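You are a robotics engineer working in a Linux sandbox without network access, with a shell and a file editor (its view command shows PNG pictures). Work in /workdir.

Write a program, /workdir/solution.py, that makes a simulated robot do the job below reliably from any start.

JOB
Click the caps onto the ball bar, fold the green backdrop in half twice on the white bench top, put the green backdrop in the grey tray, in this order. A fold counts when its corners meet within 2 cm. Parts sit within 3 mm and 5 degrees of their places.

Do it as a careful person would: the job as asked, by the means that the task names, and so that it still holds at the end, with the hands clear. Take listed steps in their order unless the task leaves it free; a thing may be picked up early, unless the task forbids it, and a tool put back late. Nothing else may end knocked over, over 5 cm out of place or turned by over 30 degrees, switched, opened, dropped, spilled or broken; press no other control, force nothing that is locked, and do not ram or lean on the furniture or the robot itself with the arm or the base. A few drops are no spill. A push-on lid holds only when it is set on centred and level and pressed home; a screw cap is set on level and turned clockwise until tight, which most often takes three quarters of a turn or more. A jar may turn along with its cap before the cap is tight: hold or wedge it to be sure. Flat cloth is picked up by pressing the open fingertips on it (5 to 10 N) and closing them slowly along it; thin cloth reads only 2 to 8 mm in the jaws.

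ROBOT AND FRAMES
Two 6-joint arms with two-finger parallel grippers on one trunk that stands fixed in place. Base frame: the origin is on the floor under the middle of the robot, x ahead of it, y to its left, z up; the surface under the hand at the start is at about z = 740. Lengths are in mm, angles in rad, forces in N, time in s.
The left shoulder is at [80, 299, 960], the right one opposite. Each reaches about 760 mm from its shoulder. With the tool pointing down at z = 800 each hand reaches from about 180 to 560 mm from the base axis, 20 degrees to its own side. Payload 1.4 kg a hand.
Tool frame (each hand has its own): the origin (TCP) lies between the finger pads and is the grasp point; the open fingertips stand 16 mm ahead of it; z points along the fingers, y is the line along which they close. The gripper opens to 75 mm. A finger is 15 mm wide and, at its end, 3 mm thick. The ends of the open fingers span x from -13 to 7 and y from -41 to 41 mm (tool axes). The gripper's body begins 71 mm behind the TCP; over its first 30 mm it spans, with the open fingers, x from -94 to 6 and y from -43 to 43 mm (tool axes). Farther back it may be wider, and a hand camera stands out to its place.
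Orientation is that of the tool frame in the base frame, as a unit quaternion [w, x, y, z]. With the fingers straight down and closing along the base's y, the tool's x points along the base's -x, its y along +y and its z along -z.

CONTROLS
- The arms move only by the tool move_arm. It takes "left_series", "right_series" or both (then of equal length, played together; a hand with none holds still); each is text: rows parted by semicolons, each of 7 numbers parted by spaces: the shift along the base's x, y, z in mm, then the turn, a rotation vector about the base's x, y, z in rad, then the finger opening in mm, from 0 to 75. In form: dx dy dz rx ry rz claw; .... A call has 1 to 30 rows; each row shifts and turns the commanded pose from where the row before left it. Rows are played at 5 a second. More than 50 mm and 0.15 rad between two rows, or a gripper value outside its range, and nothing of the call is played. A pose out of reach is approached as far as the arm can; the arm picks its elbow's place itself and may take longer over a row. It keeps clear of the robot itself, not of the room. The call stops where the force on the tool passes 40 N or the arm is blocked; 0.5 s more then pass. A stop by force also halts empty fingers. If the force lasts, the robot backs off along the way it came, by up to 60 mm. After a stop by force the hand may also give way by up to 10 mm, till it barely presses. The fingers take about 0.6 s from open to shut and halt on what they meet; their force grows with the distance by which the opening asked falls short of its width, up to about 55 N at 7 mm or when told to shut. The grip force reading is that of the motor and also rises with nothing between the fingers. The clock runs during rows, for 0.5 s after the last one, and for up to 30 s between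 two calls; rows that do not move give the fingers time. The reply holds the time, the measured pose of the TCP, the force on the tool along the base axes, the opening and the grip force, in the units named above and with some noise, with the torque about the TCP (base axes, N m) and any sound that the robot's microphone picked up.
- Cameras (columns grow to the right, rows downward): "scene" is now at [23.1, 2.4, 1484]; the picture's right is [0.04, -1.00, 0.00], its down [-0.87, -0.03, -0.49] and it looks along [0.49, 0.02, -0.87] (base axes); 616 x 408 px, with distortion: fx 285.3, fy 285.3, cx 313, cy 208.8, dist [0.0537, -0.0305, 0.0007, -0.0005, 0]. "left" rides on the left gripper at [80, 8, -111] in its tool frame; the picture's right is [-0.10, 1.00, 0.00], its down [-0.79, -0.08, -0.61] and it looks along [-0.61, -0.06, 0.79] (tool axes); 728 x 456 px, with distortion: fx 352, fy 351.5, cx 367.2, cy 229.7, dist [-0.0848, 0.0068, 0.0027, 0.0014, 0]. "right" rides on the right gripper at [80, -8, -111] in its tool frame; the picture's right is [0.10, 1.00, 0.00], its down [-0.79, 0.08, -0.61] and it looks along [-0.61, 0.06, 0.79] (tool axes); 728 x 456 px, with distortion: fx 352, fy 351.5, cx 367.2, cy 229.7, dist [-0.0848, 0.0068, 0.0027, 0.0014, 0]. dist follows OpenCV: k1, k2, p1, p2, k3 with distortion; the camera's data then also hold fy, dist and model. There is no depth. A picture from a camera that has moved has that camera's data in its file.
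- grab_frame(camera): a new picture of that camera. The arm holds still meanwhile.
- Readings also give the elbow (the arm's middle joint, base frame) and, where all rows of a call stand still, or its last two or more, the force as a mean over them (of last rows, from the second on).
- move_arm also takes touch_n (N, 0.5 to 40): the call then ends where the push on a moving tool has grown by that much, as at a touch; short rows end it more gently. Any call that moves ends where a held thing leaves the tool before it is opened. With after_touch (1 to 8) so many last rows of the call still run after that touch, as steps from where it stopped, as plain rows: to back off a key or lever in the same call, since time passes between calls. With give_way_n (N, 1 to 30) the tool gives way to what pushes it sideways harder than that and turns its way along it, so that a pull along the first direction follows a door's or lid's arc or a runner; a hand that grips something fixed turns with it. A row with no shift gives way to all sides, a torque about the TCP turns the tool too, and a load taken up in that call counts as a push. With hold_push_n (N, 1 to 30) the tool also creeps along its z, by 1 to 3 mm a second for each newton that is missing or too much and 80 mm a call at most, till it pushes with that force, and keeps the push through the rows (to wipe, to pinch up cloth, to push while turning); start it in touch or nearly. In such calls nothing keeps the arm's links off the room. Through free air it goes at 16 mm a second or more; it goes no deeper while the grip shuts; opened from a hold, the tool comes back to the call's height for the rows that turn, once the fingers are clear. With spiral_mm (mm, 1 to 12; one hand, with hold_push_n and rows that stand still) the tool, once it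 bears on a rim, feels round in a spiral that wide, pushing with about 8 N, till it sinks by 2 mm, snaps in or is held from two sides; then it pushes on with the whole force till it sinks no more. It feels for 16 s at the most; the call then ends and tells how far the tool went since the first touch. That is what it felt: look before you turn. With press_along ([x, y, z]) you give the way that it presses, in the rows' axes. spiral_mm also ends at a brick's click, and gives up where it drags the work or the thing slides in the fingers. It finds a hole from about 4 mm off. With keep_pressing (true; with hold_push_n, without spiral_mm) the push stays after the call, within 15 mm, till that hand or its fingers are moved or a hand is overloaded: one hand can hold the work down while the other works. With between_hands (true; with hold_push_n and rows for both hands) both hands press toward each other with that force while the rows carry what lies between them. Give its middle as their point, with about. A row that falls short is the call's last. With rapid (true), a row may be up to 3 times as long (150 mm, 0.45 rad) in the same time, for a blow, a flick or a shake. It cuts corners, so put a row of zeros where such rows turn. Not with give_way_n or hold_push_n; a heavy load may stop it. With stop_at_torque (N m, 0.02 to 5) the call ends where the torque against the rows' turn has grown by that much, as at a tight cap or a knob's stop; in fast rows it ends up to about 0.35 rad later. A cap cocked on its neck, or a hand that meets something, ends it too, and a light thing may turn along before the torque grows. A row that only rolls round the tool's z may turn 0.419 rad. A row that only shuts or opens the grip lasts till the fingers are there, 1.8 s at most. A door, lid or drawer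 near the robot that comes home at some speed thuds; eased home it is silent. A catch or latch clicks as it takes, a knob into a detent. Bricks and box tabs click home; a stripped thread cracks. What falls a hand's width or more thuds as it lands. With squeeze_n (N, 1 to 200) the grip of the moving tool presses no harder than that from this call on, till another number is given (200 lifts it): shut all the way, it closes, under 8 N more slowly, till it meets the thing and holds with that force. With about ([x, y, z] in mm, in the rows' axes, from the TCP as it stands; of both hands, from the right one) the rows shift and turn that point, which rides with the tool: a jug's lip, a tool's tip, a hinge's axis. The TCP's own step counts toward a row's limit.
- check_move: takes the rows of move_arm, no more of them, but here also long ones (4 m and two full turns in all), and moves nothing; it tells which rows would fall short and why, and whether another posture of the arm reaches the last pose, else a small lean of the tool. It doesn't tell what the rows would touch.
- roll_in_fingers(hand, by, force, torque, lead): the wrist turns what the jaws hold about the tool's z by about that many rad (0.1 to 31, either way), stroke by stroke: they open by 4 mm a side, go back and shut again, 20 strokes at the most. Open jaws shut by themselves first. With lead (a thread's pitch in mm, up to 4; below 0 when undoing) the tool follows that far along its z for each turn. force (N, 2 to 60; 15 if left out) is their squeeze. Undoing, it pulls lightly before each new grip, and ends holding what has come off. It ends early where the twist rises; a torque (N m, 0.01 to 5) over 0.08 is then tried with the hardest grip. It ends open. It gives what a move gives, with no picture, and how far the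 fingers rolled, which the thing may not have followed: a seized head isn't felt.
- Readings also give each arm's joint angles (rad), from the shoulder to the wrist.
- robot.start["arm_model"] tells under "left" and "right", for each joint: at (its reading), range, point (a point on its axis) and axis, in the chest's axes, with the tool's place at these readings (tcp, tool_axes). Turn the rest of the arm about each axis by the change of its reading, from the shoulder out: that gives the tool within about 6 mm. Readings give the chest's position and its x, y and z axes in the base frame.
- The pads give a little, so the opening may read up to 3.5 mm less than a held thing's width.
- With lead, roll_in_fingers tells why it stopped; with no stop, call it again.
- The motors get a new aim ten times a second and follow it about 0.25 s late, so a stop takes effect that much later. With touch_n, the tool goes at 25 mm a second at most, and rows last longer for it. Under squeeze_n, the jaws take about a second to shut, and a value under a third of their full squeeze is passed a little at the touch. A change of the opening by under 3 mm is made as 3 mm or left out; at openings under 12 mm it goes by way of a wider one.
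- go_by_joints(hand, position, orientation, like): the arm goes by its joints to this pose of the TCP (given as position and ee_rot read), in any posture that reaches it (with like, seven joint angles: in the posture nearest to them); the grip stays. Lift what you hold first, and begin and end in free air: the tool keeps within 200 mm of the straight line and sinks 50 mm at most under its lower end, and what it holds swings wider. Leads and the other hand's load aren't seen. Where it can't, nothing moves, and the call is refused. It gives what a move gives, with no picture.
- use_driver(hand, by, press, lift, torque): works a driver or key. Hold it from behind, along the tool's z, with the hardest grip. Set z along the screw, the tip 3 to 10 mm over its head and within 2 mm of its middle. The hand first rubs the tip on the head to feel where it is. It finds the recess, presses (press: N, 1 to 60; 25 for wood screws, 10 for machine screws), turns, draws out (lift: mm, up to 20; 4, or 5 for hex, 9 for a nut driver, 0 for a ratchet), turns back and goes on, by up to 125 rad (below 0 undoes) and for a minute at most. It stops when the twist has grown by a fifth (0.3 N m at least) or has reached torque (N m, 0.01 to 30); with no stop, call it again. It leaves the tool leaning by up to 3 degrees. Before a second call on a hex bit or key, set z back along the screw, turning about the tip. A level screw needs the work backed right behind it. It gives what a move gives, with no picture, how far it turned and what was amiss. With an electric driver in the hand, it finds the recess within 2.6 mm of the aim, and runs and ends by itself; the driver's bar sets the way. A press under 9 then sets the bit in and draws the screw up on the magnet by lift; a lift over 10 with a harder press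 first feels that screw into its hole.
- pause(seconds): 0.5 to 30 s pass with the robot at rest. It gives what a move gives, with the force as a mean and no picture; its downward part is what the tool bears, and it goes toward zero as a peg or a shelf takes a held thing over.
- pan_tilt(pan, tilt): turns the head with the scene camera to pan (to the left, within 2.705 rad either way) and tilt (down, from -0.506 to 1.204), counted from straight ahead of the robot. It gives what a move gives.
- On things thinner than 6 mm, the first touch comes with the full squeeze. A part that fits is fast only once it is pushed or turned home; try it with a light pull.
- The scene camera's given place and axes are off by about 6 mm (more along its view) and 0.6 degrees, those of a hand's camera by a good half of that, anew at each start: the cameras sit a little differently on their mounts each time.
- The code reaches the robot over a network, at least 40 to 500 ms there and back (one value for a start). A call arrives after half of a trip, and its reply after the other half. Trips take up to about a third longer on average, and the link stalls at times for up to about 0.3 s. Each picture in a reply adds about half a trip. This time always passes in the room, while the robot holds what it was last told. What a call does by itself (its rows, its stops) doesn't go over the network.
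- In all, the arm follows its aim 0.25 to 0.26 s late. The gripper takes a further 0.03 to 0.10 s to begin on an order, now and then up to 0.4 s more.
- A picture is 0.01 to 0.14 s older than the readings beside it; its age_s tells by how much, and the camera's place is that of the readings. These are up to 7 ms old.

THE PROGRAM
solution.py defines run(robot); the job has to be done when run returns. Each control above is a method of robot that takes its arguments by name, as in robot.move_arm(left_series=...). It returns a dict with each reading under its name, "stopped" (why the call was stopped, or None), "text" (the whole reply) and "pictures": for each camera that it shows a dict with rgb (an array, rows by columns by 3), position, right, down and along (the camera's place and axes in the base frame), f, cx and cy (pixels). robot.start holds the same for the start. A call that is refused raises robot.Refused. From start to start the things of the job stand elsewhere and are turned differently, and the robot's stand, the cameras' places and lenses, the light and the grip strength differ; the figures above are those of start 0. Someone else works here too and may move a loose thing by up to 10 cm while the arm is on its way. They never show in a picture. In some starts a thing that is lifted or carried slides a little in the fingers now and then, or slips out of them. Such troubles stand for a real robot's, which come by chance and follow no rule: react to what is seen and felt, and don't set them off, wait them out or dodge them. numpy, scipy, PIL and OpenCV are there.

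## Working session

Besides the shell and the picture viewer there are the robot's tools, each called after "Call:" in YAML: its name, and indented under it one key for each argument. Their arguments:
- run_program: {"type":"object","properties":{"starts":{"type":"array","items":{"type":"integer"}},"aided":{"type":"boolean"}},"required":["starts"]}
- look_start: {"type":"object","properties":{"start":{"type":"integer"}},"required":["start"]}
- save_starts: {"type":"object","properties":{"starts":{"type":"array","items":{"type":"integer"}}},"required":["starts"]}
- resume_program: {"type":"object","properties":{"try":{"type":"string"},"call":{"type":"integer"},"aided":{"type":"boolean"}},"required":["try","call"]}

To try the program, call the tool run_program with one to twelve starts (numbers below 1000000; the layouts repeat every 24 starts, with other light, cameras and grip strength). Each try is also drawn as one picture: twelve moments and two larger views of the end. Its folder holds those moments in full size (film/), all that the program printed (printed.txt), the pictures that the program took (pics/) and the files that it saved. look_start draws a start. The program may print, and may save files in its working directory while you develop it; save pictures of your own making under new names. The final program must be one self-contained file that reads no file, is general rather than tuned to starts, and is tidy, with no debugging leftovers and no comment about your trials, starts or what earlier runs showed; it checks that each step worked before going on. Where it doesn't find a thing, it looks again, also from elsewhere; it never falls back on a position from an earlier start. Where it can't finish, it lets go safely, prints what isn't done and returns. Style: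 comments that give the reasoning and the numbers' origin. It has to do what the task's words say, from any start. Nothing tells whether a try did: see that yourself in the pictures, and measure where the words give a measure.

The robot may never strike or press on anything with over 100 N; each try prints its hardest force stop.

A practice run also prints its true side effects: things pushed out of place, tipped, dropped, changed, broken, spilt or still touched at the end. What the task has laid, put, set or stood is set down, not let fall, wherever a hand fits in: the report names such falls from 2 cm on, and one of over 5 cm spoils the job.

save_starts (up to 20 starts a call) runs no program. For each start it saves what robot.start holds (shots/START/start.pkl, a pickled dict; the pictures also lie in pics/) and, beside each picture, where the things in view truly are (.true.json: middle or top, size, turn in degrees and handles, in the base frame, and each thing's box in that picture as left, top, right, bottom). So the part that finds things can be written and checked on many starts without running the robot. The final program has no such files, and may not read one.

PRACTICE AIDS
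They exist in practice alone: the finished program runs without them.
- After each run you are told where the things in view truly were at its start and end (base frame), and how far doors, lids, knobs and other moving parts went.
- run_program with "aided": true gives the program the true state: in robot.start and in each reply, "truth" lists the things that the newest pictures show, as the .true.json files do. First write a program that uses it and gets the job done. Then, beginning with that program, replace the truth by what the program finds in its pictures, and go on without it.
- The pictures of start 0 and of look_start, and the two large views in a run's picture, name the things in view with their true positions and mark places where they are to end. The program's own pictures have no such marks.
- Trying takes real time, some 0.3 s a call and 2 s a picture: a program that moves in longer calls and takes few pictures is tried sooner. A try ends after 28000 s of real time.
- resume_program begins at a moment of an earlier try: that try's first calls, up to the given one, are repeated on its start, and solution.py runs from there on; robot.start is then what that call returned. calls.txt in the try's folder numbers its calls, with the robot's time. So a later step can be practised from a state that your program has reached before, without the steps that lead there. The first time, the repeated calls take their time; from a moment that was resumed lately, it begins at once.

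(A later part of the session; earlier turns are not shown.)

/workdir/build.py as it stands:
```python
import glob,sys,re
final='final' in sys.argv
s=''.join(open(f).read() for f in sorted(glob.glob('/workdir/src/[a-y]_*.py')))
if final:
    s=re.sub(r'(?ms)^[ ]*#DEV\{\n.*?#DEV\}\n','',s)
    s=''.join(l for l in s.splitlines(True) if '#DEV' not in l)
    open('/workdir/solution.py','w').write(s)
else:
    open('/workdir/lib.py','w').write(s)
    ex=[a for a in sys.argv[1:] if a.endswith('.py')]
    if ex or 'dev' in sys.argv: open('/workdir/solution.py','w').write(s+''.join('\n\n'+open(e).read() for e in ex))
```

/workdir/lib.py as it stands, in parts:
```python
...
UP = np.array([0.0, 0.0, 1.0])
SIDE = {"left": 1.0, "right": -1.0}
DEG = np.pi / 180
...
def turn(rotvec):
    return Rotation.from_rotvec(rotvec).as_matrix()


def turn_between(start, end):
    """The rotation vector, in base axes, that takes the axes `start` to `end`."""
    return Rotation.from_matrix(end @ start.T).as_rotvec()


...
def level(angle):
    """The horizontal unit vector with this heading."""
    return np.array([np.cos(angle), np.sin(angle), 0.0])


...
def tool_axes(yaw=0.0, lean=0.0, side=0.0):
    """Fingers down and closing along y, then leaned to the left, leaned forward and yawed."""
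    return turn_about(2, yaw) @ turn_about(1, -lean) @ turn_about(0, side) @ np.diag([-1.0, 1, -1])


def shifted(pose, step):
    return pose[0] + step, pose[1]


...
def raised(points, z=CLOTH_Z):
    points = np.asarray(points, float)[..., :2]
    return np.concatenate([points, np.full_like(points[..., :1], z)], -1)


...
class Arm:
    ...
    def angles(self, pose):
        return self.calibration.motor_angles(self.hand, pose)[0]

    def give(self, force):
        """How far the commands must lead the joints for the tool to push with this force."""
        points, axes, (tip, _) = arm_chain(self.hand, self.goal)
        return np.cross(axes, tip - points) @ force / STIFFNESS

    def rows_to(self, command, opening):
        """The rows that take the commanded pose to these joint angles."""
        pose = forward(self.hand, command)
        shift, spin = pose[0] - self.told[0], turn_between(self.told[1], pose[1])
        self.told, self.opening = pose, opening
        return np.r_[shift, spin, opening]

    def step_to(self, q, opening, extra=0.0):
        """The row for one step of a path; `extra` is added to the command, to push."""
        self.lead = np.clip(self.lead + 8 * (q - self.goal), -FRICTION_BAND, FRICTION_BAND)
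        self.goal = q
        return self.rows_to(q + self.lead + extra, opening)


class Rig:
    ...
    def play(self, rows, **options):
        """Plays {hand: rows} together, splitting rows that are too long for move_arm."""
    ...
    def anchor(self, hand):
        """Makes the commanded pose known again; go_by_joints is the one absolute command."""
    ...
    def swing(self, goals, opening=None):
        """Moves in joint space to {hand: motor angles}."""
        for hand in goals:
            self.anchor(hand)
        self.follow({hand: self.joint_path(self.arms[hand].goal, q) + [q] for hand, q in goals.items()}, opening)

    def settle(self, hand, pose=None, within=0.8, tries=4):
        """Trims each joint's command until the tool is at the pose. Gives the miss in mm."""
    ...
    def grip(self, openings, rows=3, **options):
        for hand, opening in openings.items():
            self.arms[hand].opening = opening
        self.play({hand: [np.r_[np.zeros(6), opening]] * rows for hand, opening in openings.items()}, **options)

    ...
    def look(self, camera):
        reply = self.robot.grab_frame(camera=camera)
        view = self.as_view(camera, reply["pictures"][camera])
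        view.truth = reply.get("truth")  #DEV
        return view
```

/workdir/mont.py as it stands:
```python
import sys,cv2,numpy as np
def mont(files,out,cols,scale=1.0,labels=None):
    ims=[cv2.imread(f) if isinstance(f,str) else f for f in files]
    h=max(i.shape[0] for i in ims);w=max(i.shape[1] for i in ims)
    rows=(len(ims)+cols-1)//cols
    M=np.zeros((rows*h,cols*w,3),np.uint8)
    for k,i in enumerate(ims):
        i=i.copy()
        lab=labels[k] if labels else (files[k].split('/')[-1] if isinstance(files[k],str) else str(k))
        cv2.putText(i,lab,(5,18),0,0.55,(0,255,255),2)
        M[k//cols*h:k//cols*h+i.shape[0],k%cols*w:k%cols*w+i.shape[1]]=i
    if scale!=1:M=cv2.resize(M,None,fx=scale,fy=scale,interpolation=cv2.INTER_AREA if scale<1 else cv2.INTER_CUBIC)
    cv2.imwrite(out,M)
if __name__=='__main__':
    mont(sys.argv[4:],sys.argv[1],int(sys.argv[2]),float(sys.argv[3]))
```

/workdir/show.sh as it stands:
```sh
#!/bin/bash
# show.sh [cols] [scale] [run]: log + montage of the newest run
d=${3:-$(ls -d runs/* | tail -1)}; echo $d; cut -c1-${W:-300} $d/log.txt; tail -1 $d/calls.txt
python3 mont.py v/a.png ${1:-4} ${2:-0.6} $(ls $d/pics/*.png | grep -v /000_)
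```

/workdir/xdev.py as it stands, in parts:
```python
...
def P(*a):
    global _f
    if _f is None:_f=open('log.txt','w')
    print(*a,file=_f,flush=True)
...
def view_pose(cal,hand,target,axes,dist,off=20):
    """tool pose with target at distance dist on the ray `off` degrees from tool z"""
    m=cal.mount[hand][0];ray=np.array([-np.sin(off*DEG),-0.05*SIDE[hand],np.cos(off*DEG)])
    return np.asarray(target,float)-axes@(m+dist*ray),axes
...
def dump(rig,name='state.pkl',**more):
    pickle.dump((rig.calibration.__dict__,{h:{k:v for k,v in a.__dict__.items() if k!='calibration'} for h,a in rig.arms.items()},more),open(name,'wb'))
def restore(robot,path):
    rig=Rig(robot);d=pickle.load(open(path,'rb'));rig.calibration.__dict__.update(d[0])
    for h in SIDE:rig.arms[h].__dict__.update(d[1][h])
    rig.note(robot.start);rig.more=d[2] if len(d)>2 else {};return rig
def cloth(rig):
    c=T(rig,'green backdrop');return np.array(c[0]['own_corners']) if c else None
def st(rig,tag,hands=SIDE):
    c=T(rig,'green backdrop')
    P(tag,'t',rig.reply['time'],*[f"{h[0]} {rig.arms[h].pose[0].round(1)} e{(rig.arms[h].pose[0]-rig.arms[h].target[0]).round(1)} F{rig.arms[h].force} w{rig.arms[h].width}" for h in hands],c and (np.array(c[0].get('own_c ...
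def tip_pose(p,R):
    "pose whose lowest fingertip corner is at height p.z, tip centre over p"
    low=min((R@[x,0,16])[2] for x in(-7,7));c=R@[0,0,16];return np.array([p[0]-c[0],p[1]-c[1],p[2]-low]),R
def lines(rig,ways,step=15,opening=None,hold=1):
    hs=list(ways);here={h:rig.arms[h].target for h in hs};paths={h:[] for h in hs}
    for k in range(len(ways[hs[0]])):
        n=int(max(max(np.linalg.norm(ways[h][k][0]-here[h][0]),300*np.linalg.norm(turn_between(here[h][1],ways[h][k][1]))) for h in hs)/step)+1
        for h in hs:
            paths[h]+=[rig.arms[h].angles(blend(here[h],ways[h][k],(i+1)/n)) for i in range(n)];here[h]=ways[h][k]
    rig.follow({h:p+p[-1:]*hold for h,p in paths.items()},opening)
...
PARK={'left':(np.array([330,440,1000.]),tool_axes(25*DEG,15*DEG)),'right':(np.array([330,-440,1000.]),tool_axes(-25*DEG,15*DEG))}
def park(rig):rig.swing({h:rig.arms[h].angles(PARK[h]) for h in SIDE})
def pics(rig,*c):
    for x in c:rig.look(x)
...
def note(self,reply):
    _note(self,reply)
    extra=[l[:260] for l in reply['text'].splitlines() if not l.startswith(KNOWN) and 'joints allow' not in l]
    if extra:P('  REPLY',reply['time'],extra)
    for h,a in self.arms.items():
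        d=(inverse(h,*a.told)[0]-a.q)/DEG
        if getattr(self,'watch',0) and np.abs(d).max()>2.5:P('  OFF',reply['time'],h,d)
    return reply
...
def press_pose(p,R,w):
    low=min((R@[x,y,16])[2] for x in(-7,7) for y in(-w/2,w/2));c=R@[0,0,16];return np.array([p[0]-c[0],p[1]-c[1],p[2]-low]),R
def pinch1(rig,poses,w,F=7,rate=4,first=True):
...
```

View /workdir/v/a.png

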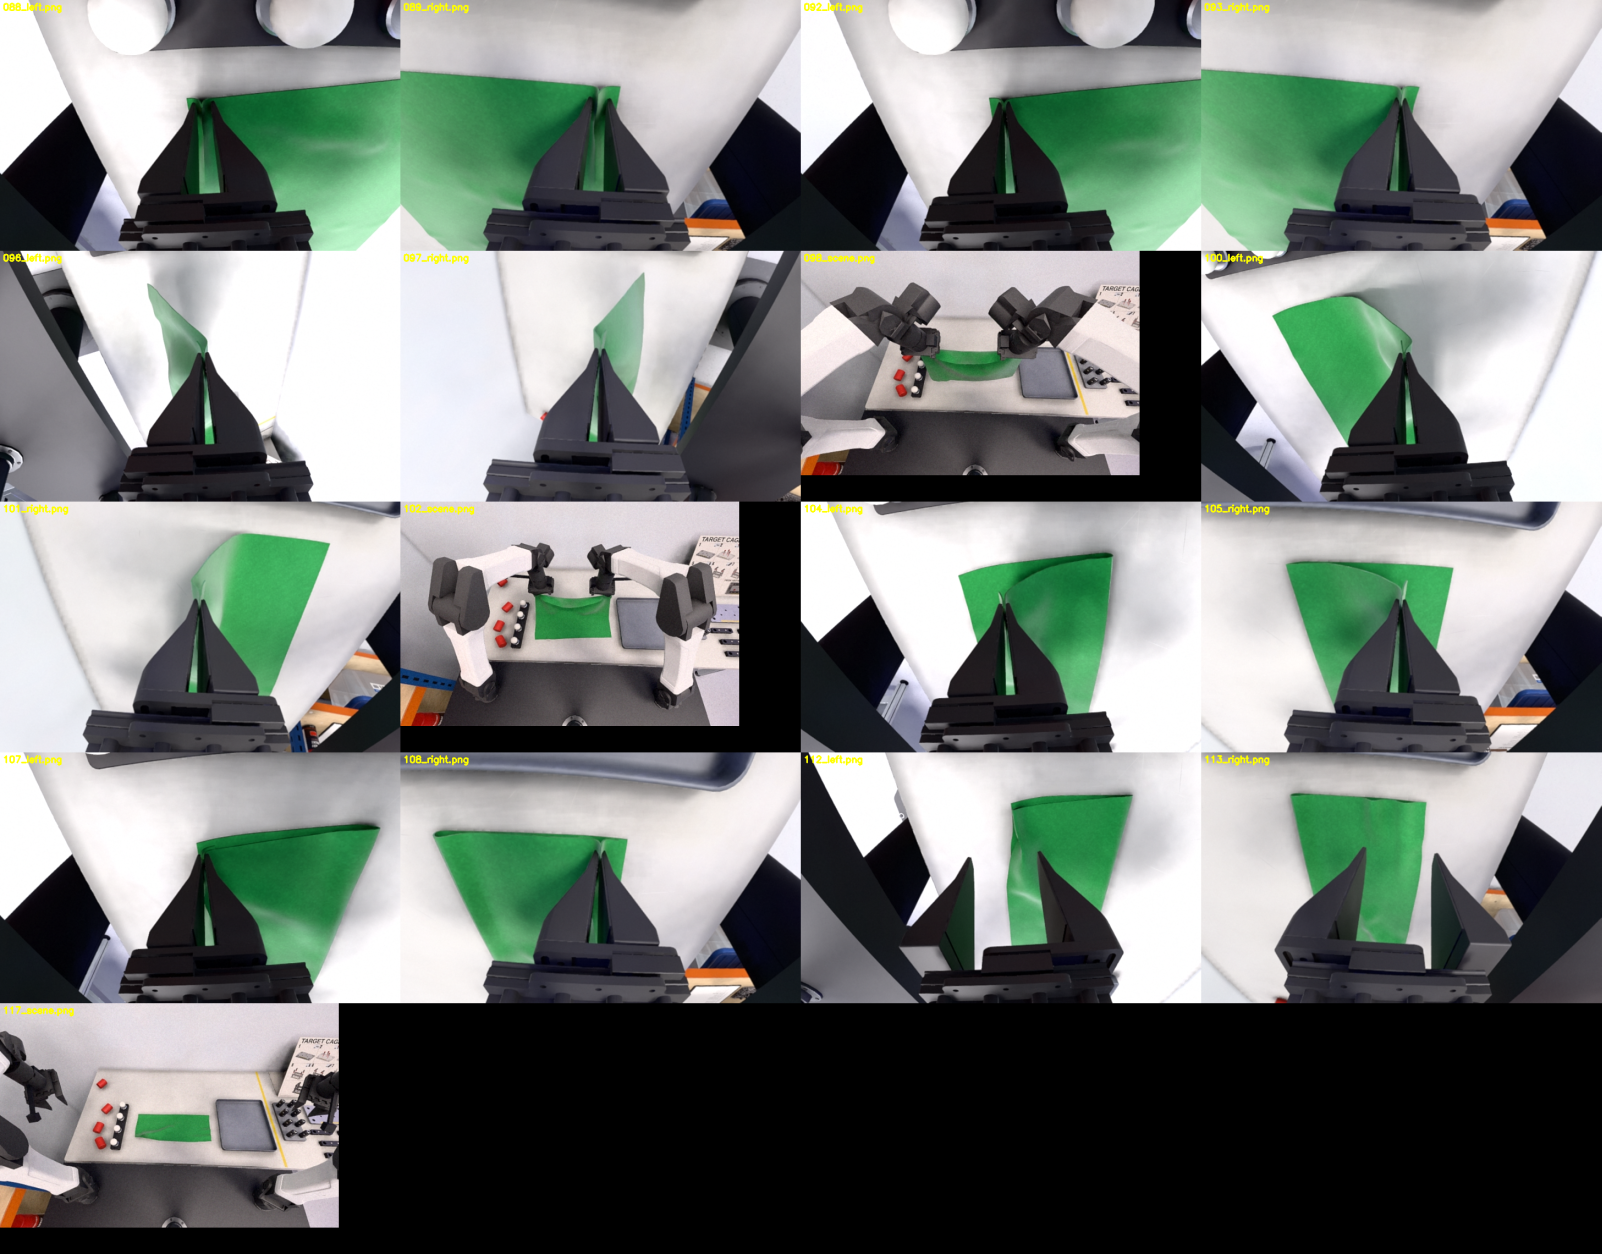

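```bash
cd /workdir
cat > x8.py <<'EOF'
def run(robot):
    rig=restore(robot,'/workdir/runs/021_start0/state.pkl');cal=rig.calibration
    C=cloth(rig);w=44;L=380;h='right';a=rig.arms[h]
    def R(lean,f=0):return tool_axes(0,f*DEG,lean*DEG)
    P(R(10)[:,2])
    g=np.array([390,-174+w/2+8,742.])
    P(pinch1(rig,{h:press_pose(g,R(1.5),w)},w));pics(rig,h);st(rig,'shut',[h])
    if a.width<1:return
    dump(rig,'pinched.pkl',g=g);P('pinched',rig.reply['time'])
    def at(y,z,lean,f=0):return tip_pose(np.array([390,y,741+z]),R(lean,f))
    def go(*W,step=20):
        for p in W:P('  q',a.angles(p))
        lines(rig,{h:list(W)},step=step)
    lines(rig,{h:[shifted(a.target,30*UP)]});st(rig,'lift',[h]);pics(rig,h)
    lp=view_pose(cal,'left',[390,0,830],tool_axes(-80*DEG,60*DEG),450)
    go(at(-110,170,10),at(-50,L-20,45));st(rig,'hang',[h]);pics(rig,h,'scene')
    y0=-90
    go(at(y0-15,L-25,45),at(y0+10,L-60,40),at(y0+L/2,L/2-40,20));st(rig,'laid',[h]);pics(rig,h,'scene')
    C=cloth(rig);e=(C[0]+C[3])/2
    go(at(e[1]+55,60,0));st(rig,'near',[h]);pics(rig,h)
    go(at(e[1]+18,22,0),at(e[1]+20,9,0),step=8);st(rig,'down',[h]);pics(rig,h)
    rig.grip({h:30},rows=1);st(rig,'open',[h])
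    lines(rig,{h:[shifted(a.target,90*UP)]});st(rig,'up',[h]);pics(rig,h)
    park(rig);pics(rig,'scene');rig.note(robot.pause(seconds=.5));st(rig,'end');dump(rig)
EOF
python3 build.py xdev.py x8.py
```

```text
(no output)
```

Call:
resume_program:
  try: "021_start0"
  call: 95
  aided: true

```text
start 0: the program crashed; ended at 168 s after 19 calls; force stops 0; side effects: bd cloth is still touched; picture: runs/022_start0/film.png
truly, at the start (base frame, mm): sphere cap middle [653.0, 451.0, 759.0], turned -31.0 degrees; sphere cap middle [361.0, 394.0, 759.0], turned 169.0 degrees; sphere cap middle [281.0, 362.0, 759.0], turned -144.0 degrees; sphere cap middle [476.0, 379.0, 759.0], turned 149.0 degrees; green backdrop middle [440.0, 44.0, 741.0], its own corners [[278.0, 225.0, 741.0], [296.0, -154.0, 741.0], [604.0, -137.0, 741.0], [582.0, 241.0, 742.0]], 98% lying open; white bench top top [498.0, -295.0, 740.0], turned -90.0 degrees; tray top [412.0, -342.0, 744.0], turned -90.0 degrees; ball bar middle [383.0, 290.0, 771.0], turned -90.0 degrees; grey tray middle [412.0, -342.0, 752.0], turned -90.0 degrees
truly, at the end (base frame, mm): sphere cap middle [653.0, 451.0, 759.0], turned -31.0 degrees; sphere cap middle [361.0, 394.0, 759.0], turned 169.0 degrees; sphere cap middle [281.0, 362.0, 759.0], turned -144.0 degrees; sphere cap middle [476.0, 379.0, 759.0], turned 149.0 degrees; green backdrop middle [373.0, -95.0, 899.0], its own corners [[327.0, -156.0, 755.0], [362.0, -134.0, 1060.0], [443.0, -69.0, 871.0], [319.0, -57.0, 741.0]], 12% lying open; white bench top top [498.0, -295.0, 740.0], turned -90.0 degrees; tray top [412.0, -342.0, 744.0], turned -90.0 degrees; ball bar middle [383.0, 290.0, 771.0], turned -90.0 degrees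; grey tray middle [412.0, -342.0, 752.0], turned -90.0 degrees
Traceback (most recent call last):
  File "solution.py", line 985, in run
    go(at(y0-15,L-25,45),at(y0+10,L-60,40),at(y0+L/2,L/2-40,20));st(rig,'laid',[h]);pics(rig,h,'scene')
    ~~^^^^^^^^^^^^^^^^^^^^^^^^^^^^^^^^^^^^^^^^^^^^^^^^^^^^^^^^^^
  File "solution.py", line 980, in go
    lines(rig,{h:list(W)},step=step)
    ~~~~~^^^^^^^^^^^^^^^^^^^^^^^^^^^
  File "solution.py", line 884, in lines
    rig.follow({h:p+p[-1:]*hold for h,p in paths.items()},opening)
    ~~~~~~~~~~^^^^^^^^^^^^^^^^^^^^^^^^^^^^^^^^^^^^^^^^^^^^^^^^^^^^
  File "solution.py", line 765, in follow
    self.play({hand: [self.arms[hand].step_to(q, self.arms[hand].opening if opening is None else opening)
    ~~~~~~~~~^^^^^^^^^^^^^^^^^^^^^^^^^^^^^^^^^^^^^^^^^^^^^^^^^^^^^^^^^^^^^^^^^^^^^^^^^^^^^^^^^^^^^^^^^^^^
  File "solution.py", line 747, in play
    raise Stopped(self.reply["stopped"] or "a pose was out of reach")
<run_path>.Stopped: a pose was out of reach
```

```bash
cd /workdir && ./show.sh 4 0.55
```

```text
runs/022_start0
[ 0.    0.17 -0.98]
{'right': [array([-0.64, -1.76,  3.6 ]), array([-0.04, -0.08, -0.24]), np.float64(12.9), array([-0.77, -4.27,  3.01]), 3.4]}
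shut t 160.7 r [ 389.2 -148.7  761.6] e[-1.2 -4.   4. ] F[-0.2 -0.6 15.1] w3.4 ([[336, 196, 743], [328, -179, 741], [323, -172, 741], [320, 201, 741]], 765.0, 0.46)
pinched 160.7
lift t 162.3 r [ 391.7 -148.3  782.9] e[ 1.4 -3.5 -3.7] F[ 0.2 -0.6 -3.9] w1.4 ([[335, 192, 743], [345, -181, 742], [318, -180, 741], [320, 199, 741]], 776.0, 0.48)
  q [0.39 0.52 1.39 1.16 1.38 0.4 ]
  q [0.31 0.49 0.88 1.47 0.8  0.43]
hang t 166.8 r [ 389.5  -60.7 1111.5] e[ 0.3 -0.4 -1.3] F[-9.9 -0.5 -7.1] w1.4 ([[319, -96, 763], [362, -87, 1068], [449, -8, 886], [322, -31, 741]], 1111.0, 0.12)
  q [0.17 0.46 0.94 1.57 0.77 0.24]
  q [0.27 0.44 1.08 1.4  0.87 0.34]
  q [0.73 0.97 0.76 1.17 1.28 0.76]
  REPLY 168.2 ['right hand out of reach, approached as far as the arm can: row 3 (row 3: joint 4 at its end (1 is at the shoulder); short by 10.0 mm and 0.0 rad)']
114 168.2 s move_arm
```

View /workdir/v/a.png

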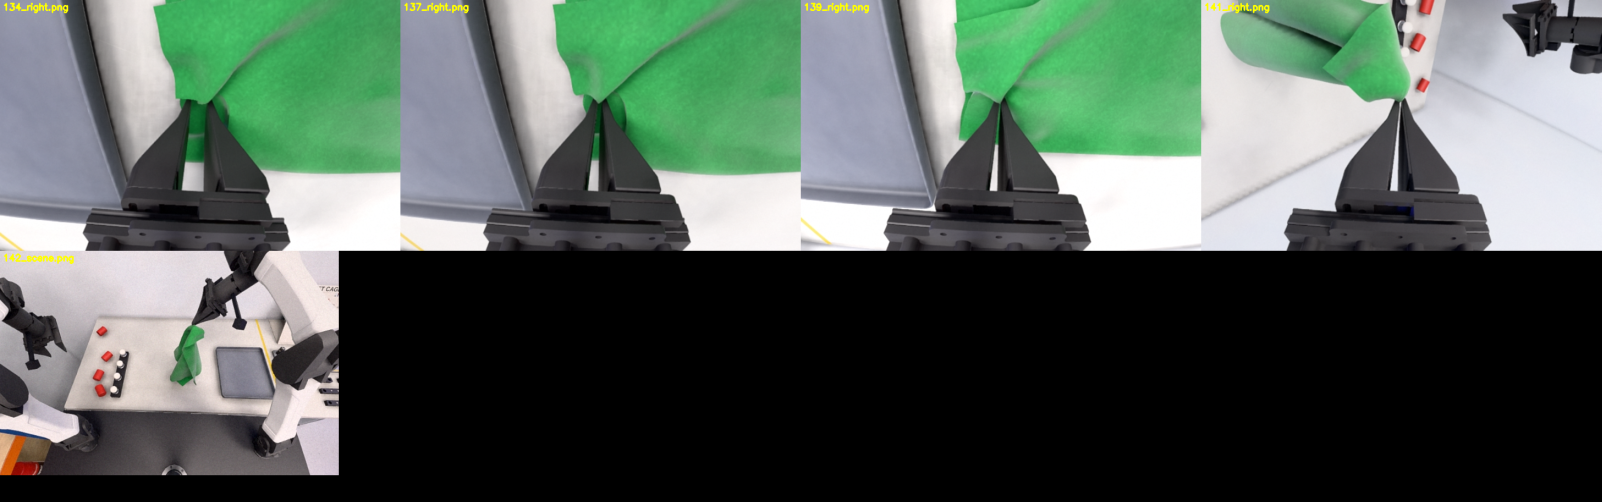

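```bash
cd /workdir && python3 - <<'EOF'
import cv2
from mont import mont
ims=[cv2.imread(f'runs/022_start0/pics/{n}_right.png')[20:330,200:560] for n in(134,137,139)]
ims+=[cv2.imread(f'runs/021_start0/pics/{n}_right.png')[20:330,200:560] for n in('089','108','113')]
mont(ims,'v/a.png',3,1.5)
EOF
```

```text
(no output)
```

View /workdir/v/a.png

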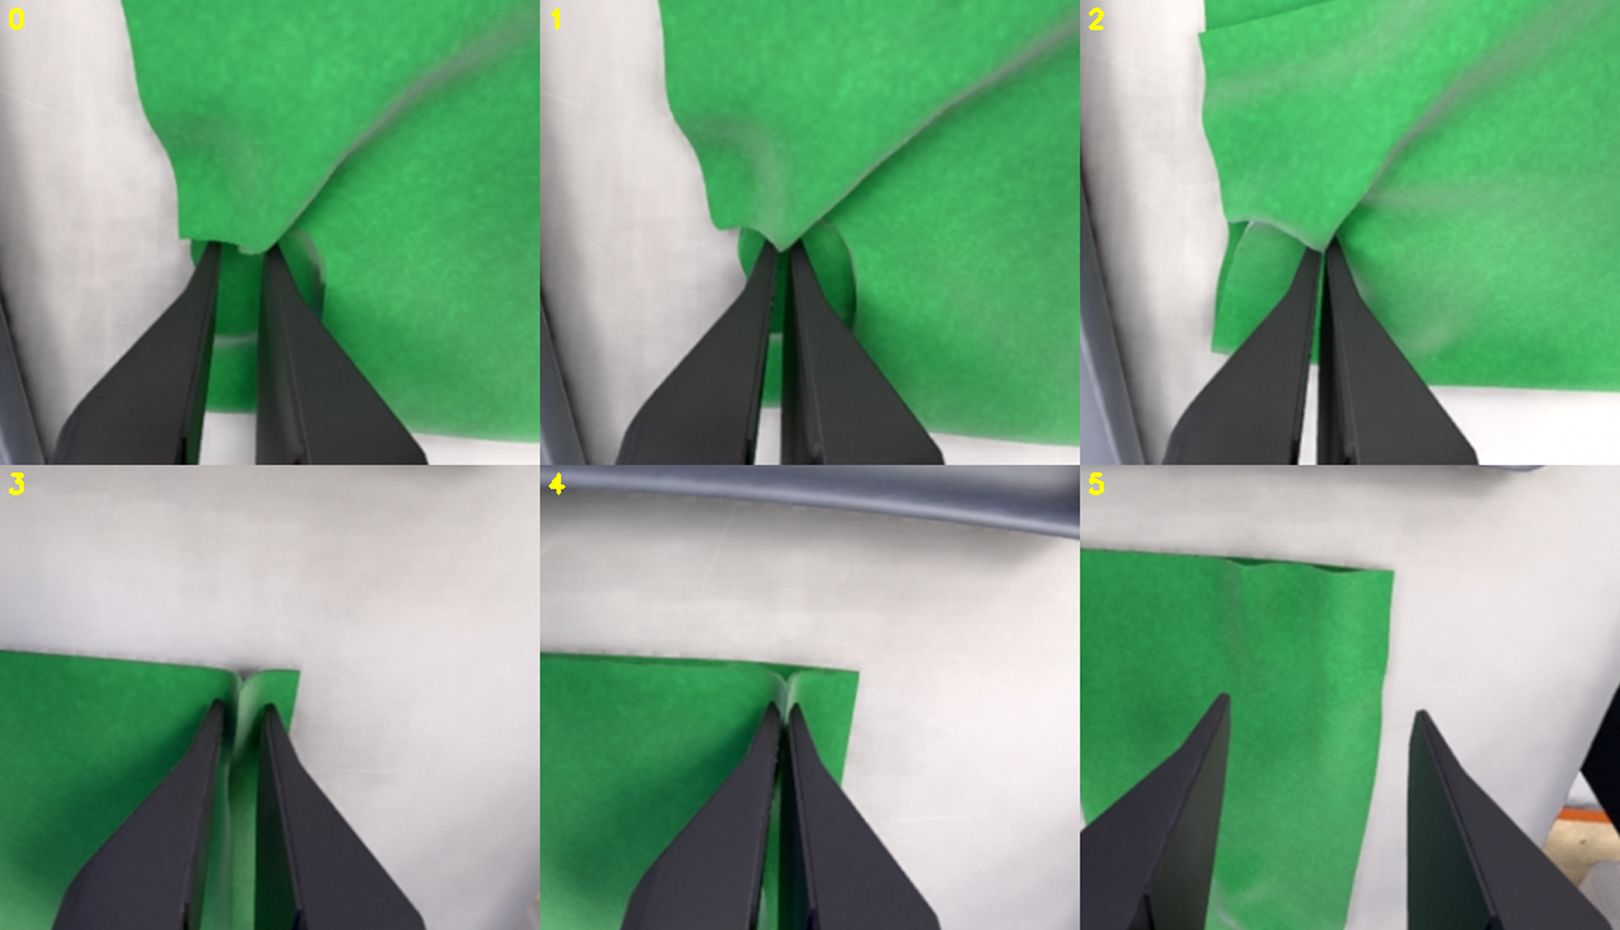

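```bash
cd /workdir && cat > x9.py <<'EOF'
def trial(rig,h,g,yaw,w,F,tilt,ids,first,pic=True):
    "yaw: heading from the outer finger to the inner one"
    a=rig.arms[h];C=cloth(rig);d=level(yaw);t=rig.reply['time']
    y=(yaw+np.pi/2+np.pi/2)%np.pi-np.pi/2
    if abs(abs(y)-np.pi/2)<.3:y=y-np.pi*np.round((y+SIDE[h]*np.pi/2)/np.pi)
    R=turn(tilt*DEG*np.cross(d,UP))@tool_axes(y);pose=press_pose(raised(g,742),R,w)
    try:
        o=pinch1(rig,{h:pose},w,F,4,first)[h]
        lines(rig,{h:[shifted(pose,35*UP)]});w2=a.width;z=cloth(rig)[ids,2];rig.look(h)
        lines(rig,{h:[shifted(pose,8*UP)]});rig.grip({h:w},rows=1);lines(rig,{h:[shifted(pose,40*UP)]})
        P(h,(round(yaw/DEG),w,F,tilt),o[0],o[2],'w',o[4],w2,'z',z,'now',cloth(rig)[ids,:2].ravel())
    except Stopped as e:
        P(h,(w,F,tilt),'STOP',e);rig.grip({h:w},rows=1);lines(rig,{h:[shifted(pose,25*UP)]});rig.anchor(h)
def run(robot):
    rig=restore(robot,'/workdir/runs/021_start0/state.pkl');cal=rig.calibration
    for h,ids in(('right',[1,2]),('left',[0,3])):
        s=SIDE[h]
        for i,(w,F,tilt,m) in enumerate([(44,7,1.5,8),(44,16,1.5,8),(60,7,1.5,8),(44,7,1.5,-8)]):
            C=cloth(rig)[ids];x=C[:,0].max() if m>0 and h=='right' else C[:,0].min()
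            trial(rig,h,[x+w/2+m,s*(np.abs(C[:,1]).min()-16)],0,w,F,tilt,ids,i==0)
        lines(rig,{h:[shifted(rig.arms[h].target,80*UP)]});rig.swing({h:rig.arms[h].angles(PARK[h])})
EOF
python3 build.py xdev.py x9.py
```

```text
(no output)
```

Call:
resume_program:
  try: "021_start0"
  call: 95
  aided: true

```text
start 0: the program ran to its end; ended at 315 s after 133 calls; force stops 0; side effects: none; picture: runs/023_start0/film.png
truly, at the start (base frame, mm): sphere cap middle [653.0, 451.0, 759.0], turned -31.0 degrees; sphere cap middle [361.0, 394.0, 759.0], turned 169.0 degrees; sphere cap middle [281.0, 362.0, 759.0], turned -144.0 degrees; sphere cap middle [476.0, 379.0, 759.0], turned 149.0 degrees; green backdrop middle [440.0, 44.0, 741.0], its own corners [[278.0, 225.0, 741.0], [296.0, -154.0, 741.0], [604.0, -137.0, 741.0], [582.0, 241.0, 742.0]], 98% lying open; white bench top top [498.0, -295.0, 740.0], turned -90.0 degrees; tray top [412.0, -342.0, 744.0], turned -90.0 degrees; ball bar middle [383.0, 290.0, 771.0], turned -90.0 degrees; grey tray middle [412.0, -342.0, 752.0], turned -90.0 degrees
truly, at the end (base frame, mm): sphere cap middle [653.0, 451.0, 759.0], turned -31.0 degrees; sphere cap middle [361.0, 394.0, 759.0], turned 169.0 degrees; sphere cap middle [281.0, 362.0, 759.0], turned -144.0 degrees; sphere cap middle [476.0, 379.0, 759.0], turned 149.0 degrees; green backdrop middle [346.0, 26.0, 744.0], its own corners [[306.0, 215.0, 741.0], [288.0, -155.0, 746.0], [275.0, -156.0, 741.0], [315.0, 221.0, 742.0]], 46% lying open; white bench top top [498.0, -295.0, 740.0], turned -90.0 degrees; tray top [412.0, -342.0, 744.0], turned -90.0 degrees; hexagon post middle [351.0, -546.0, 776.0], turned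 -90.0 degrees; hexagon post middle [409.0, -546.0, 776.0], turned -90.0 degrees; hexagon post middle [351.0, -604.0, 776.0], turned -90.0 degrees; hexagon post middle [467.0, -546.0, 776.0], turned -90.0 degrees; ball bar middle [383.0, 290.0, 771.0], turned -90.0 degrees; grey tray middle [412.0, -342.0, 752.0], turned -90.0 degrees; hexagon post middle [409.0, -604.0, 776.0], turned -90.0 degrees; post holder middle [438.0, -575.0, 747.0], turned -90.0 degrees; hexagon post middle [467.0, -604.0, 776.0], turned -90.0 degrees
```

```bash
cd /workdir && cat > crop.py <<'EOF'
import cv2,sys,glob
from mont import mont
d=sorted(glob.glob('runs/*'))[-1];F=[f for f in sorted(glob.glob(d+'/pics/*.png')) if '/000_' not in f and 'scene' not in f]
mont([cv2.imread(f)[40:300,220:520] for f in F],'v/a.png',int(sys.argv[1]),float(sys.argv[2]),[f.split('/')[-1][:5] for f in F])
EOF
cut -c1-200 $(ls -d runs/* | tail -1)/log.txt; python3 crop.py 4 1.1
```

```text
right (0, 44, 7, 1.5) [0.02 1.81 3.22] 16.1 w 2.4 2.4 z [750. 741.] now [ 309. -167.  305. -171.]
  REPLY 176.8 ['stopped in row 8 (right hand): the held thing left the tool; the commanded pose is now the measured one']
STOP stopped in row 8 (right hand): the held thing left the tool; the commanded pose is now the measured one
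right (0, 44, 16, 1.5) [-3.86  0.16  2.05] 24.3 w 2.4 2.4 z [760. 741.] now [ 301. -173.  288. -178.]
  REPLY 195.9 ['stopped in row 12 (right hand): the held thing left the tool; the commanded pose is now the measured one']
STOP stopped in row 12 (right hand): the held thing left the tool; the commanded pose is now the measured one
right (0, 60, 7, 1.5) [-1.31  0.84  3.17] 16.2 w 4.1 4.1 z [761. 745.] now [ 294. -175.  282. -176.]
right (0, 44, 7, 1.5) [-4.09 -1.95  1.33] 18.1 w 3.7 3.7 z [788. 773.] now [ 282. -185.  273. -182.]
  REPLY 243.9 ['stopped in row 8 (left hand): the held thing left the tool; the commanded pose is now the measured one']
STOP stopped in row 8 (left hand): the held thing left the tool; the commanded pose is now the measured one
left (0, 44, 7, 1.5) [-6.57  4.21 -1.86] 18.5 w 2.7 2.7 z [751. 752.] now [320. 190. 325. 200.]
  REPLY 262.0 ['stopped in row 8 (left hand): the held thing left the tool; the commanded pose is now the measured one']
STOP stopped in row 8 (left hand): the held thing left the tool; the commanded pose is now the measured one
left (0, 44, 16, 1.5) [-2.45 -0.71 -3.09] 21.9 w 3.4 3.4 z [770. 761.] now [327. 193. 321. 204.]
left (0, 60, 7, 1.5) [-1.11  0.5  -1.02] 13.7 w 7.5 7.1 z [749. 750.] now [311. 202. 324. 211.]
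  REPLY 301.7 ['stopped in row 8 (left hand): the held thing left the tool; the commanded pose is now the measured one']
STOP stopped in row 8 (left hand): the held thing left the tool; the commanded pose is now the measured one
left (0, 44, 7, 1.5) [-4.35 -1.5  -1.93] 15.5 w 7.1 6.5 z [759. 771.] now [306. 215. 315. 221.]
```

View /workdir/v/a.png

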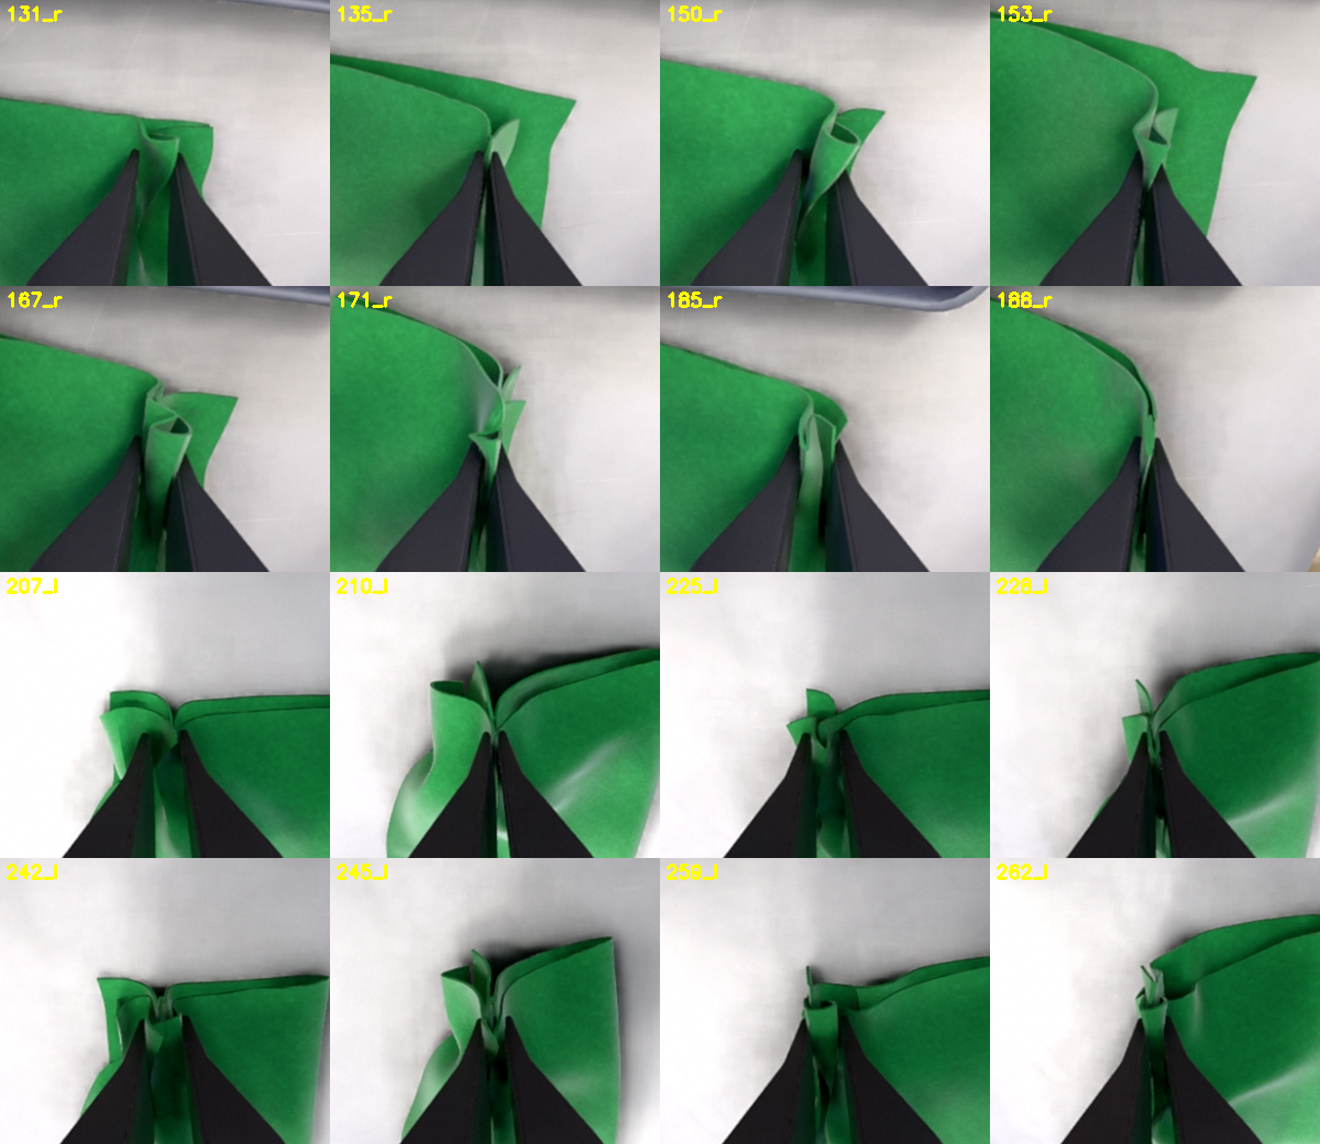

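```bash
cd /workdir
cat >> xdev.py <<'EOF'
def edge_pinch(rig,h,edge,d,R,bite=22,gap=9,F=8,tilt=2,sweep=1,first=True,pic=False,rate=3.5):
    a=rig.arms[h];w=bite+gap;R=turn(tilt*DEG*np.cross(d,UP))@R
    pose=press_pose(raised(edge+(bite-w/2)*d,740),R,w)
    if first:rig.swing({h:a.angles(shifted(pose,50*UP))},opening=w)
    lines(rig,{h:[shifted(pose,16*UP),shifted(pose,12*UP),shifted(pose,9*UP)]},opening=w)
    rig.settle(h,shifted(pose,9*UP),within=1.2,tries=3)
    rows=[a.step_to(a.angles(shifted(pose,z*UP)),w) for z in(6,3,0)];e=a.give(-F*UP)
    rig.play({h:rows+[a.step_to(a.goal,w,e*t) for t in(.5,1,1)]})
    out=[a.pose[0]-pose[0],turn_between(pose[1],a.pose[1])@np.cross(d,UP)/DEG,a.force[2]]
    if pic:rig.look(h)
    pose=shifted(pose,(a.pose[0][2]-pose[0][2])*UP)
    ws=list(np.arange(w-rate,11,-rate))
    rows=[a.step_to(a.angles(shifted(pose,(sweep+.01)*d*(w-x+2*rate)/2)),x,e) for x in ws]
    try:rig.play({h:rows})
    except Stopped as x:out+=['S']
    if pic:rig.look(h)
    try:rig.grip({h:0},rows=1)
    except Stopped as x:out+=['S2']
    out+=[(a.pose[0]-pose[0])@d,'w',a.width]
    return out,shifted(pose,d*sweep*w/2)
EOF
cat > x10.py <<'EOF'
def run(robot):
    rig=restore(robot,'/workdir/runs/021_start0/state.pkl');cal=rig.calibration
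    for h,ids in(('right',[1,2]),('left',[0,3])):
        s=SIDE[h];a=rig.arms[h];d=np.array([0,-s,0.])
        for i,(dx,lean,kw) in enumerate([(125,0,{}),(16,0,{}),(125,25,dict(tilt=4)),(16,25,dict(bite=30))]):
            C=cloth(rig)[ids];edge=np.array([C[:,0].max()+dx if dx<50 else C[:,0].min()+dx,s*np.abs(C[:,1]).max(),740])
            o,pose=edge_pinch(rig,h,edge,d,tool_axes(0,lean*DEG),first=True,pic=True,**kw)
            try:
                lines(rig,{h:[shifted(pose,40*UP+10*d)]});w2=a.width;z=cloth(rig)[ids,2];rig.look(h)
                lines(rig,{h:[shifted(pose,20*UP-15*d),shifted(pose,8*UP-8*d)]});rig.grip({h:30},rows=1);lines(rig,{h:[shifted(pose,40*UP-20*d)]});rig.look(h)
                P(h,dx,lean,kw,*o,w2,'z',z,'shift',(cloth(rig)[ids]-C)[:,:2].ravel())
            except Stopped as e:
                P(h,dx,lean,kw,*o,'STOP',e);rig.grip({h:30},rows=1);lines(rig,{h:[shifted(pose,40*UP)]});rig.anchor(h)
        lines(rig,{h:[shifted(rig.arms[h].target,80*UP)]});rig.swing({h:rig.arms[h].angles(PARK[h])})
EOF
python3 build.py xdev.py x10.py
```

```text
(no output)
```

Call:
resume_program:
  try: "021_start0"
  call: 95
  aided: true

```text
start 0: the program ran to its end; ended at 294 s after 131 calls; force stops 0; side effects: none; picture: runs/024_start0/film.png
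truly, at the start (base frame, mm): sphere cap middle [653.0, 451.0, 759.0], turned -31.0 degrees; sphere cap middle [361.0, 394.0, 759.0], turned 169.0 degrees; sphere cap middle [281.0, 362.0, 759.0], turned -144.0 degrees; sphere cap middle [476.0, 379.0, 759.0], turned 149.0 degrees; green backdrop middle [440.0, 44.0, 741.0], its own corners [[278.0, 225.0, 741.0], [296.0, -154.0, 741.0], [604.0, -137.0, 741.0], [582.0, 241.0, 742.0]], 98% lying open; white bench top top [498.0, -295.0, 740.0], turned -90.0 degrees; tray top [412.0, -342.0, 744.0], turned -90.0 degrees; ball bar middle [383.0, 290.0, 771.0], turned -90.0 degrees; grey tray middle [412.0, -342.0, 752.0], turned -90.0 degrees
truly, at the end (base frame, mm): sphere cap middle [653.0, 451.0, 759.0], turned -31.0 degrees; sphere cap middle [361.0, 394.0, 759.0], turned 169.0 degrees; sphere cap middle [281.0, 362.0, 759.0], turned -144.0 degrees; sphere cap middle [476.0, 379.0, 759.0], turned 149.0 degrees; green backdrop middle [387.0, 12.0, 743.0], its own corners [[327.0, 193.0, 743.0], [326.0, -175.0, 743.0], [323.0, -174.0, 741.0], [328.0, 201.0, 745.0]], 50% lying open; white bench top top [498.0, -295.0, 740.0], turned -90.0 degrees; tray top [412.0, -342.0, 744.0], turned -90.0 degrees; hexagon post middle [351.0, -546.0, 776.0], turned -90.0 degrees; hexagon post middle [409.0, -546.0, 776.0], turned -90.0 degrees; hexagon post middle [351.0, -604.0, 776.0], turned -90.0 degrees; hexagon post middle [467.0, -546.0, 776.0], turned -90.0 degrees; grey tray middle [412.0, -342.0, 752.0], turned -90.0 degrees; ball bar middle [383.0, 290.0, 771.0], turned -90.0 degrees; hexagon post middle [409.0, -604.0, 776.0], turned -90.0 degrees; post holder middle [438.0, -575.0, 747.0], turned -90.0 degrees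; hexagon post middle [467.0, -604.0, 776.0], turned -90.0 degrees
```

```bash
cd /workdir && cut -c1-200 $(ls -d runs/* | tail -1)/log.txt; python3 crop.py 8 0.7
```

```text
  REPLY 151.7 ['stopped in row 5 (right hand): the held thing left the tool; the commanded pose is now the measured one']
right 125 0 {} [-3.63 -2.92  3.91] -0.4946254642231917 13.2 S 5.799119572573318 w 2.0 2.0 z [756. 752.] shift [ 13. -18.   8. -12.]
right 16 0 {} [-2.68  0.06  3.8 ] -0.16152784242824833 14.2 6.56985087606742 w 1.7 1.7 z [778. 741.] shift [ 2.  0. -4. -4.]
right 125 25 {'tilt': 4} [-2.64 -3.17  0.74] -0.35550345734895533 13.1 3.594369692020848 w 1.7 1.7 z [741. 741.] shift [ 2. -2.  2. -3.]
right 16 25 {'bite': 30} [-2.55  0.22  1.12] -0.10479072214723793 16.1 11.4597744919391 w 2.4 2.4 z [781. 741.] shift [ -4.  -8.   1. -13.]
left 125 0 {} [-1.17  0.38 -1.72] -0.14445341207342094 15.0 9.710556401112967 w 2.0 2.0 z [743. 741.] shift [ 5. 10.  8. 12.]
  REPLY 252.3 ['stopped in row 4 (left hand): the held thing left the tool; the commanded pose is now the measured one']
left 16 0 {} [-4.94  3.28 -2.1 ] -0.6073785085169835 17.7 5.478174542772763 w 4.4 STOP stopped in row 4 (left hand): the held thing left the tool; the commanded pose is now the measured one
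left 125 25 {'tilt': 4} [-5.4   0.68 -1.49] -0.1607370085873211 12.7 8.674261177603086 w 2.4 2.4 z [744. 742.] shift [ 6.  9. 10. 12.]
left 16 25 {'bite': 30} [-5.08  0.1  -1.1 ] -0.041101700596937754 15.6 13.919981658039035 w 2.0 2.0 z [787. 781.] shift [-11.  10.  -3.   3.]
```

View /workdir/v/a.png

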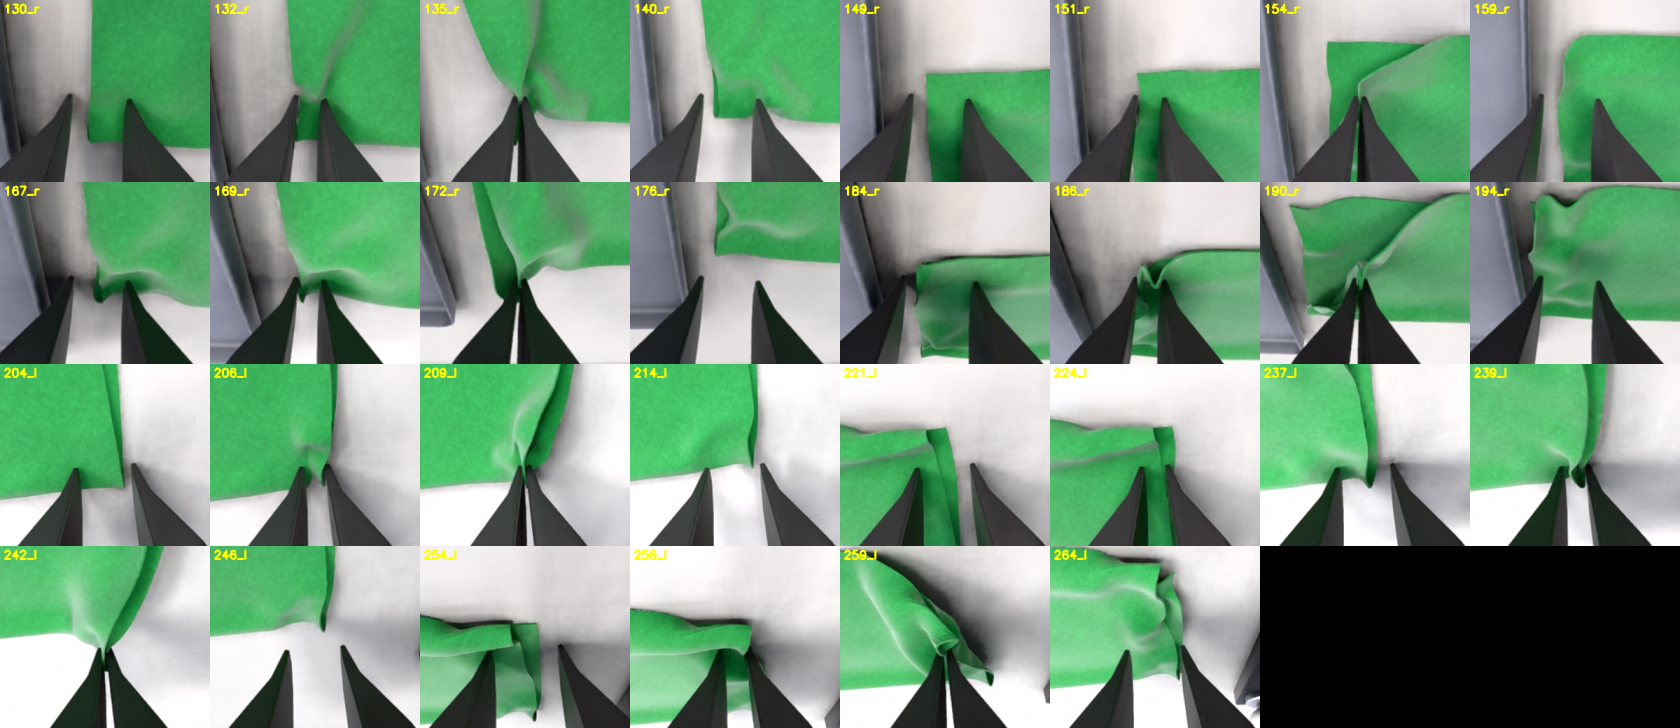

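```bash
cd /workdir && cat > x11.py <<'EOF'
def run(robot):
    rig=restore(robot,'/workdir/runs/021_start0/state.pkl');cal=rig.calibration
    h='right';a=rig.arms[h];d=np.array([0,1.,0]);ax=np.cross(d,UP);w=40
    for name,p in(('bench',[500,-120]),('two',[435,-120])):
        R=tool_axes(0,0);pose=press_pose(raised(p,743),R,w)
        rig.swing({h:a.angles(shifted(pose,40*UP))},opening=w)
        lines(rig,{h:[shifted(pose,16*UP),shifted(pose,12*UP),shifted(pose,7*UP)]},opening=w);rig.settle(h,shifted(pose,7*UP))
        rig.play({h:[a.step_to(a.angles(shifted(pose,z*UP)),w) for z in(5,3,1,0)]})
        for F in(0,3,6,10,15):
            rig.play({h:[a.step_to(a.goal,w,a.give(-F*UP))]*1});P(name,'F',F,a.pose[0]-pose[0],turn_between(R,a.pose[1])/DEG,a.force[2])
        for t in(2,4,6,8,6,4,2,0,-2,-4,-6,-8,-6,-4,-2,0):
            q=a.angles((pose[0]+16*R[:,2]-16*(turn(t*DEG*ax)@R)[:,2],turn(t*DEG*ax)@R));a.goal=q
            rig.play({h:[a.rows_to(q+a.lead*[1,1,1,1,0,1]+a.give(-12*UP),w)]});m=a.pose
            tips=[(m[0]+m[1]@[0,s*w/2,16])[2]-740 for s in(-1,1)]
            P('  tilt',t,round(turn_between(R,m[1])@ax/DEG,2),np.array(tips),a.force[2],rig.reply['right_moment'])
        lines(rig,{h:[shifted(pose,40*UP)]})
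EOF
python3 build.py xdev.py x11.py
```

```text
(no output)
```

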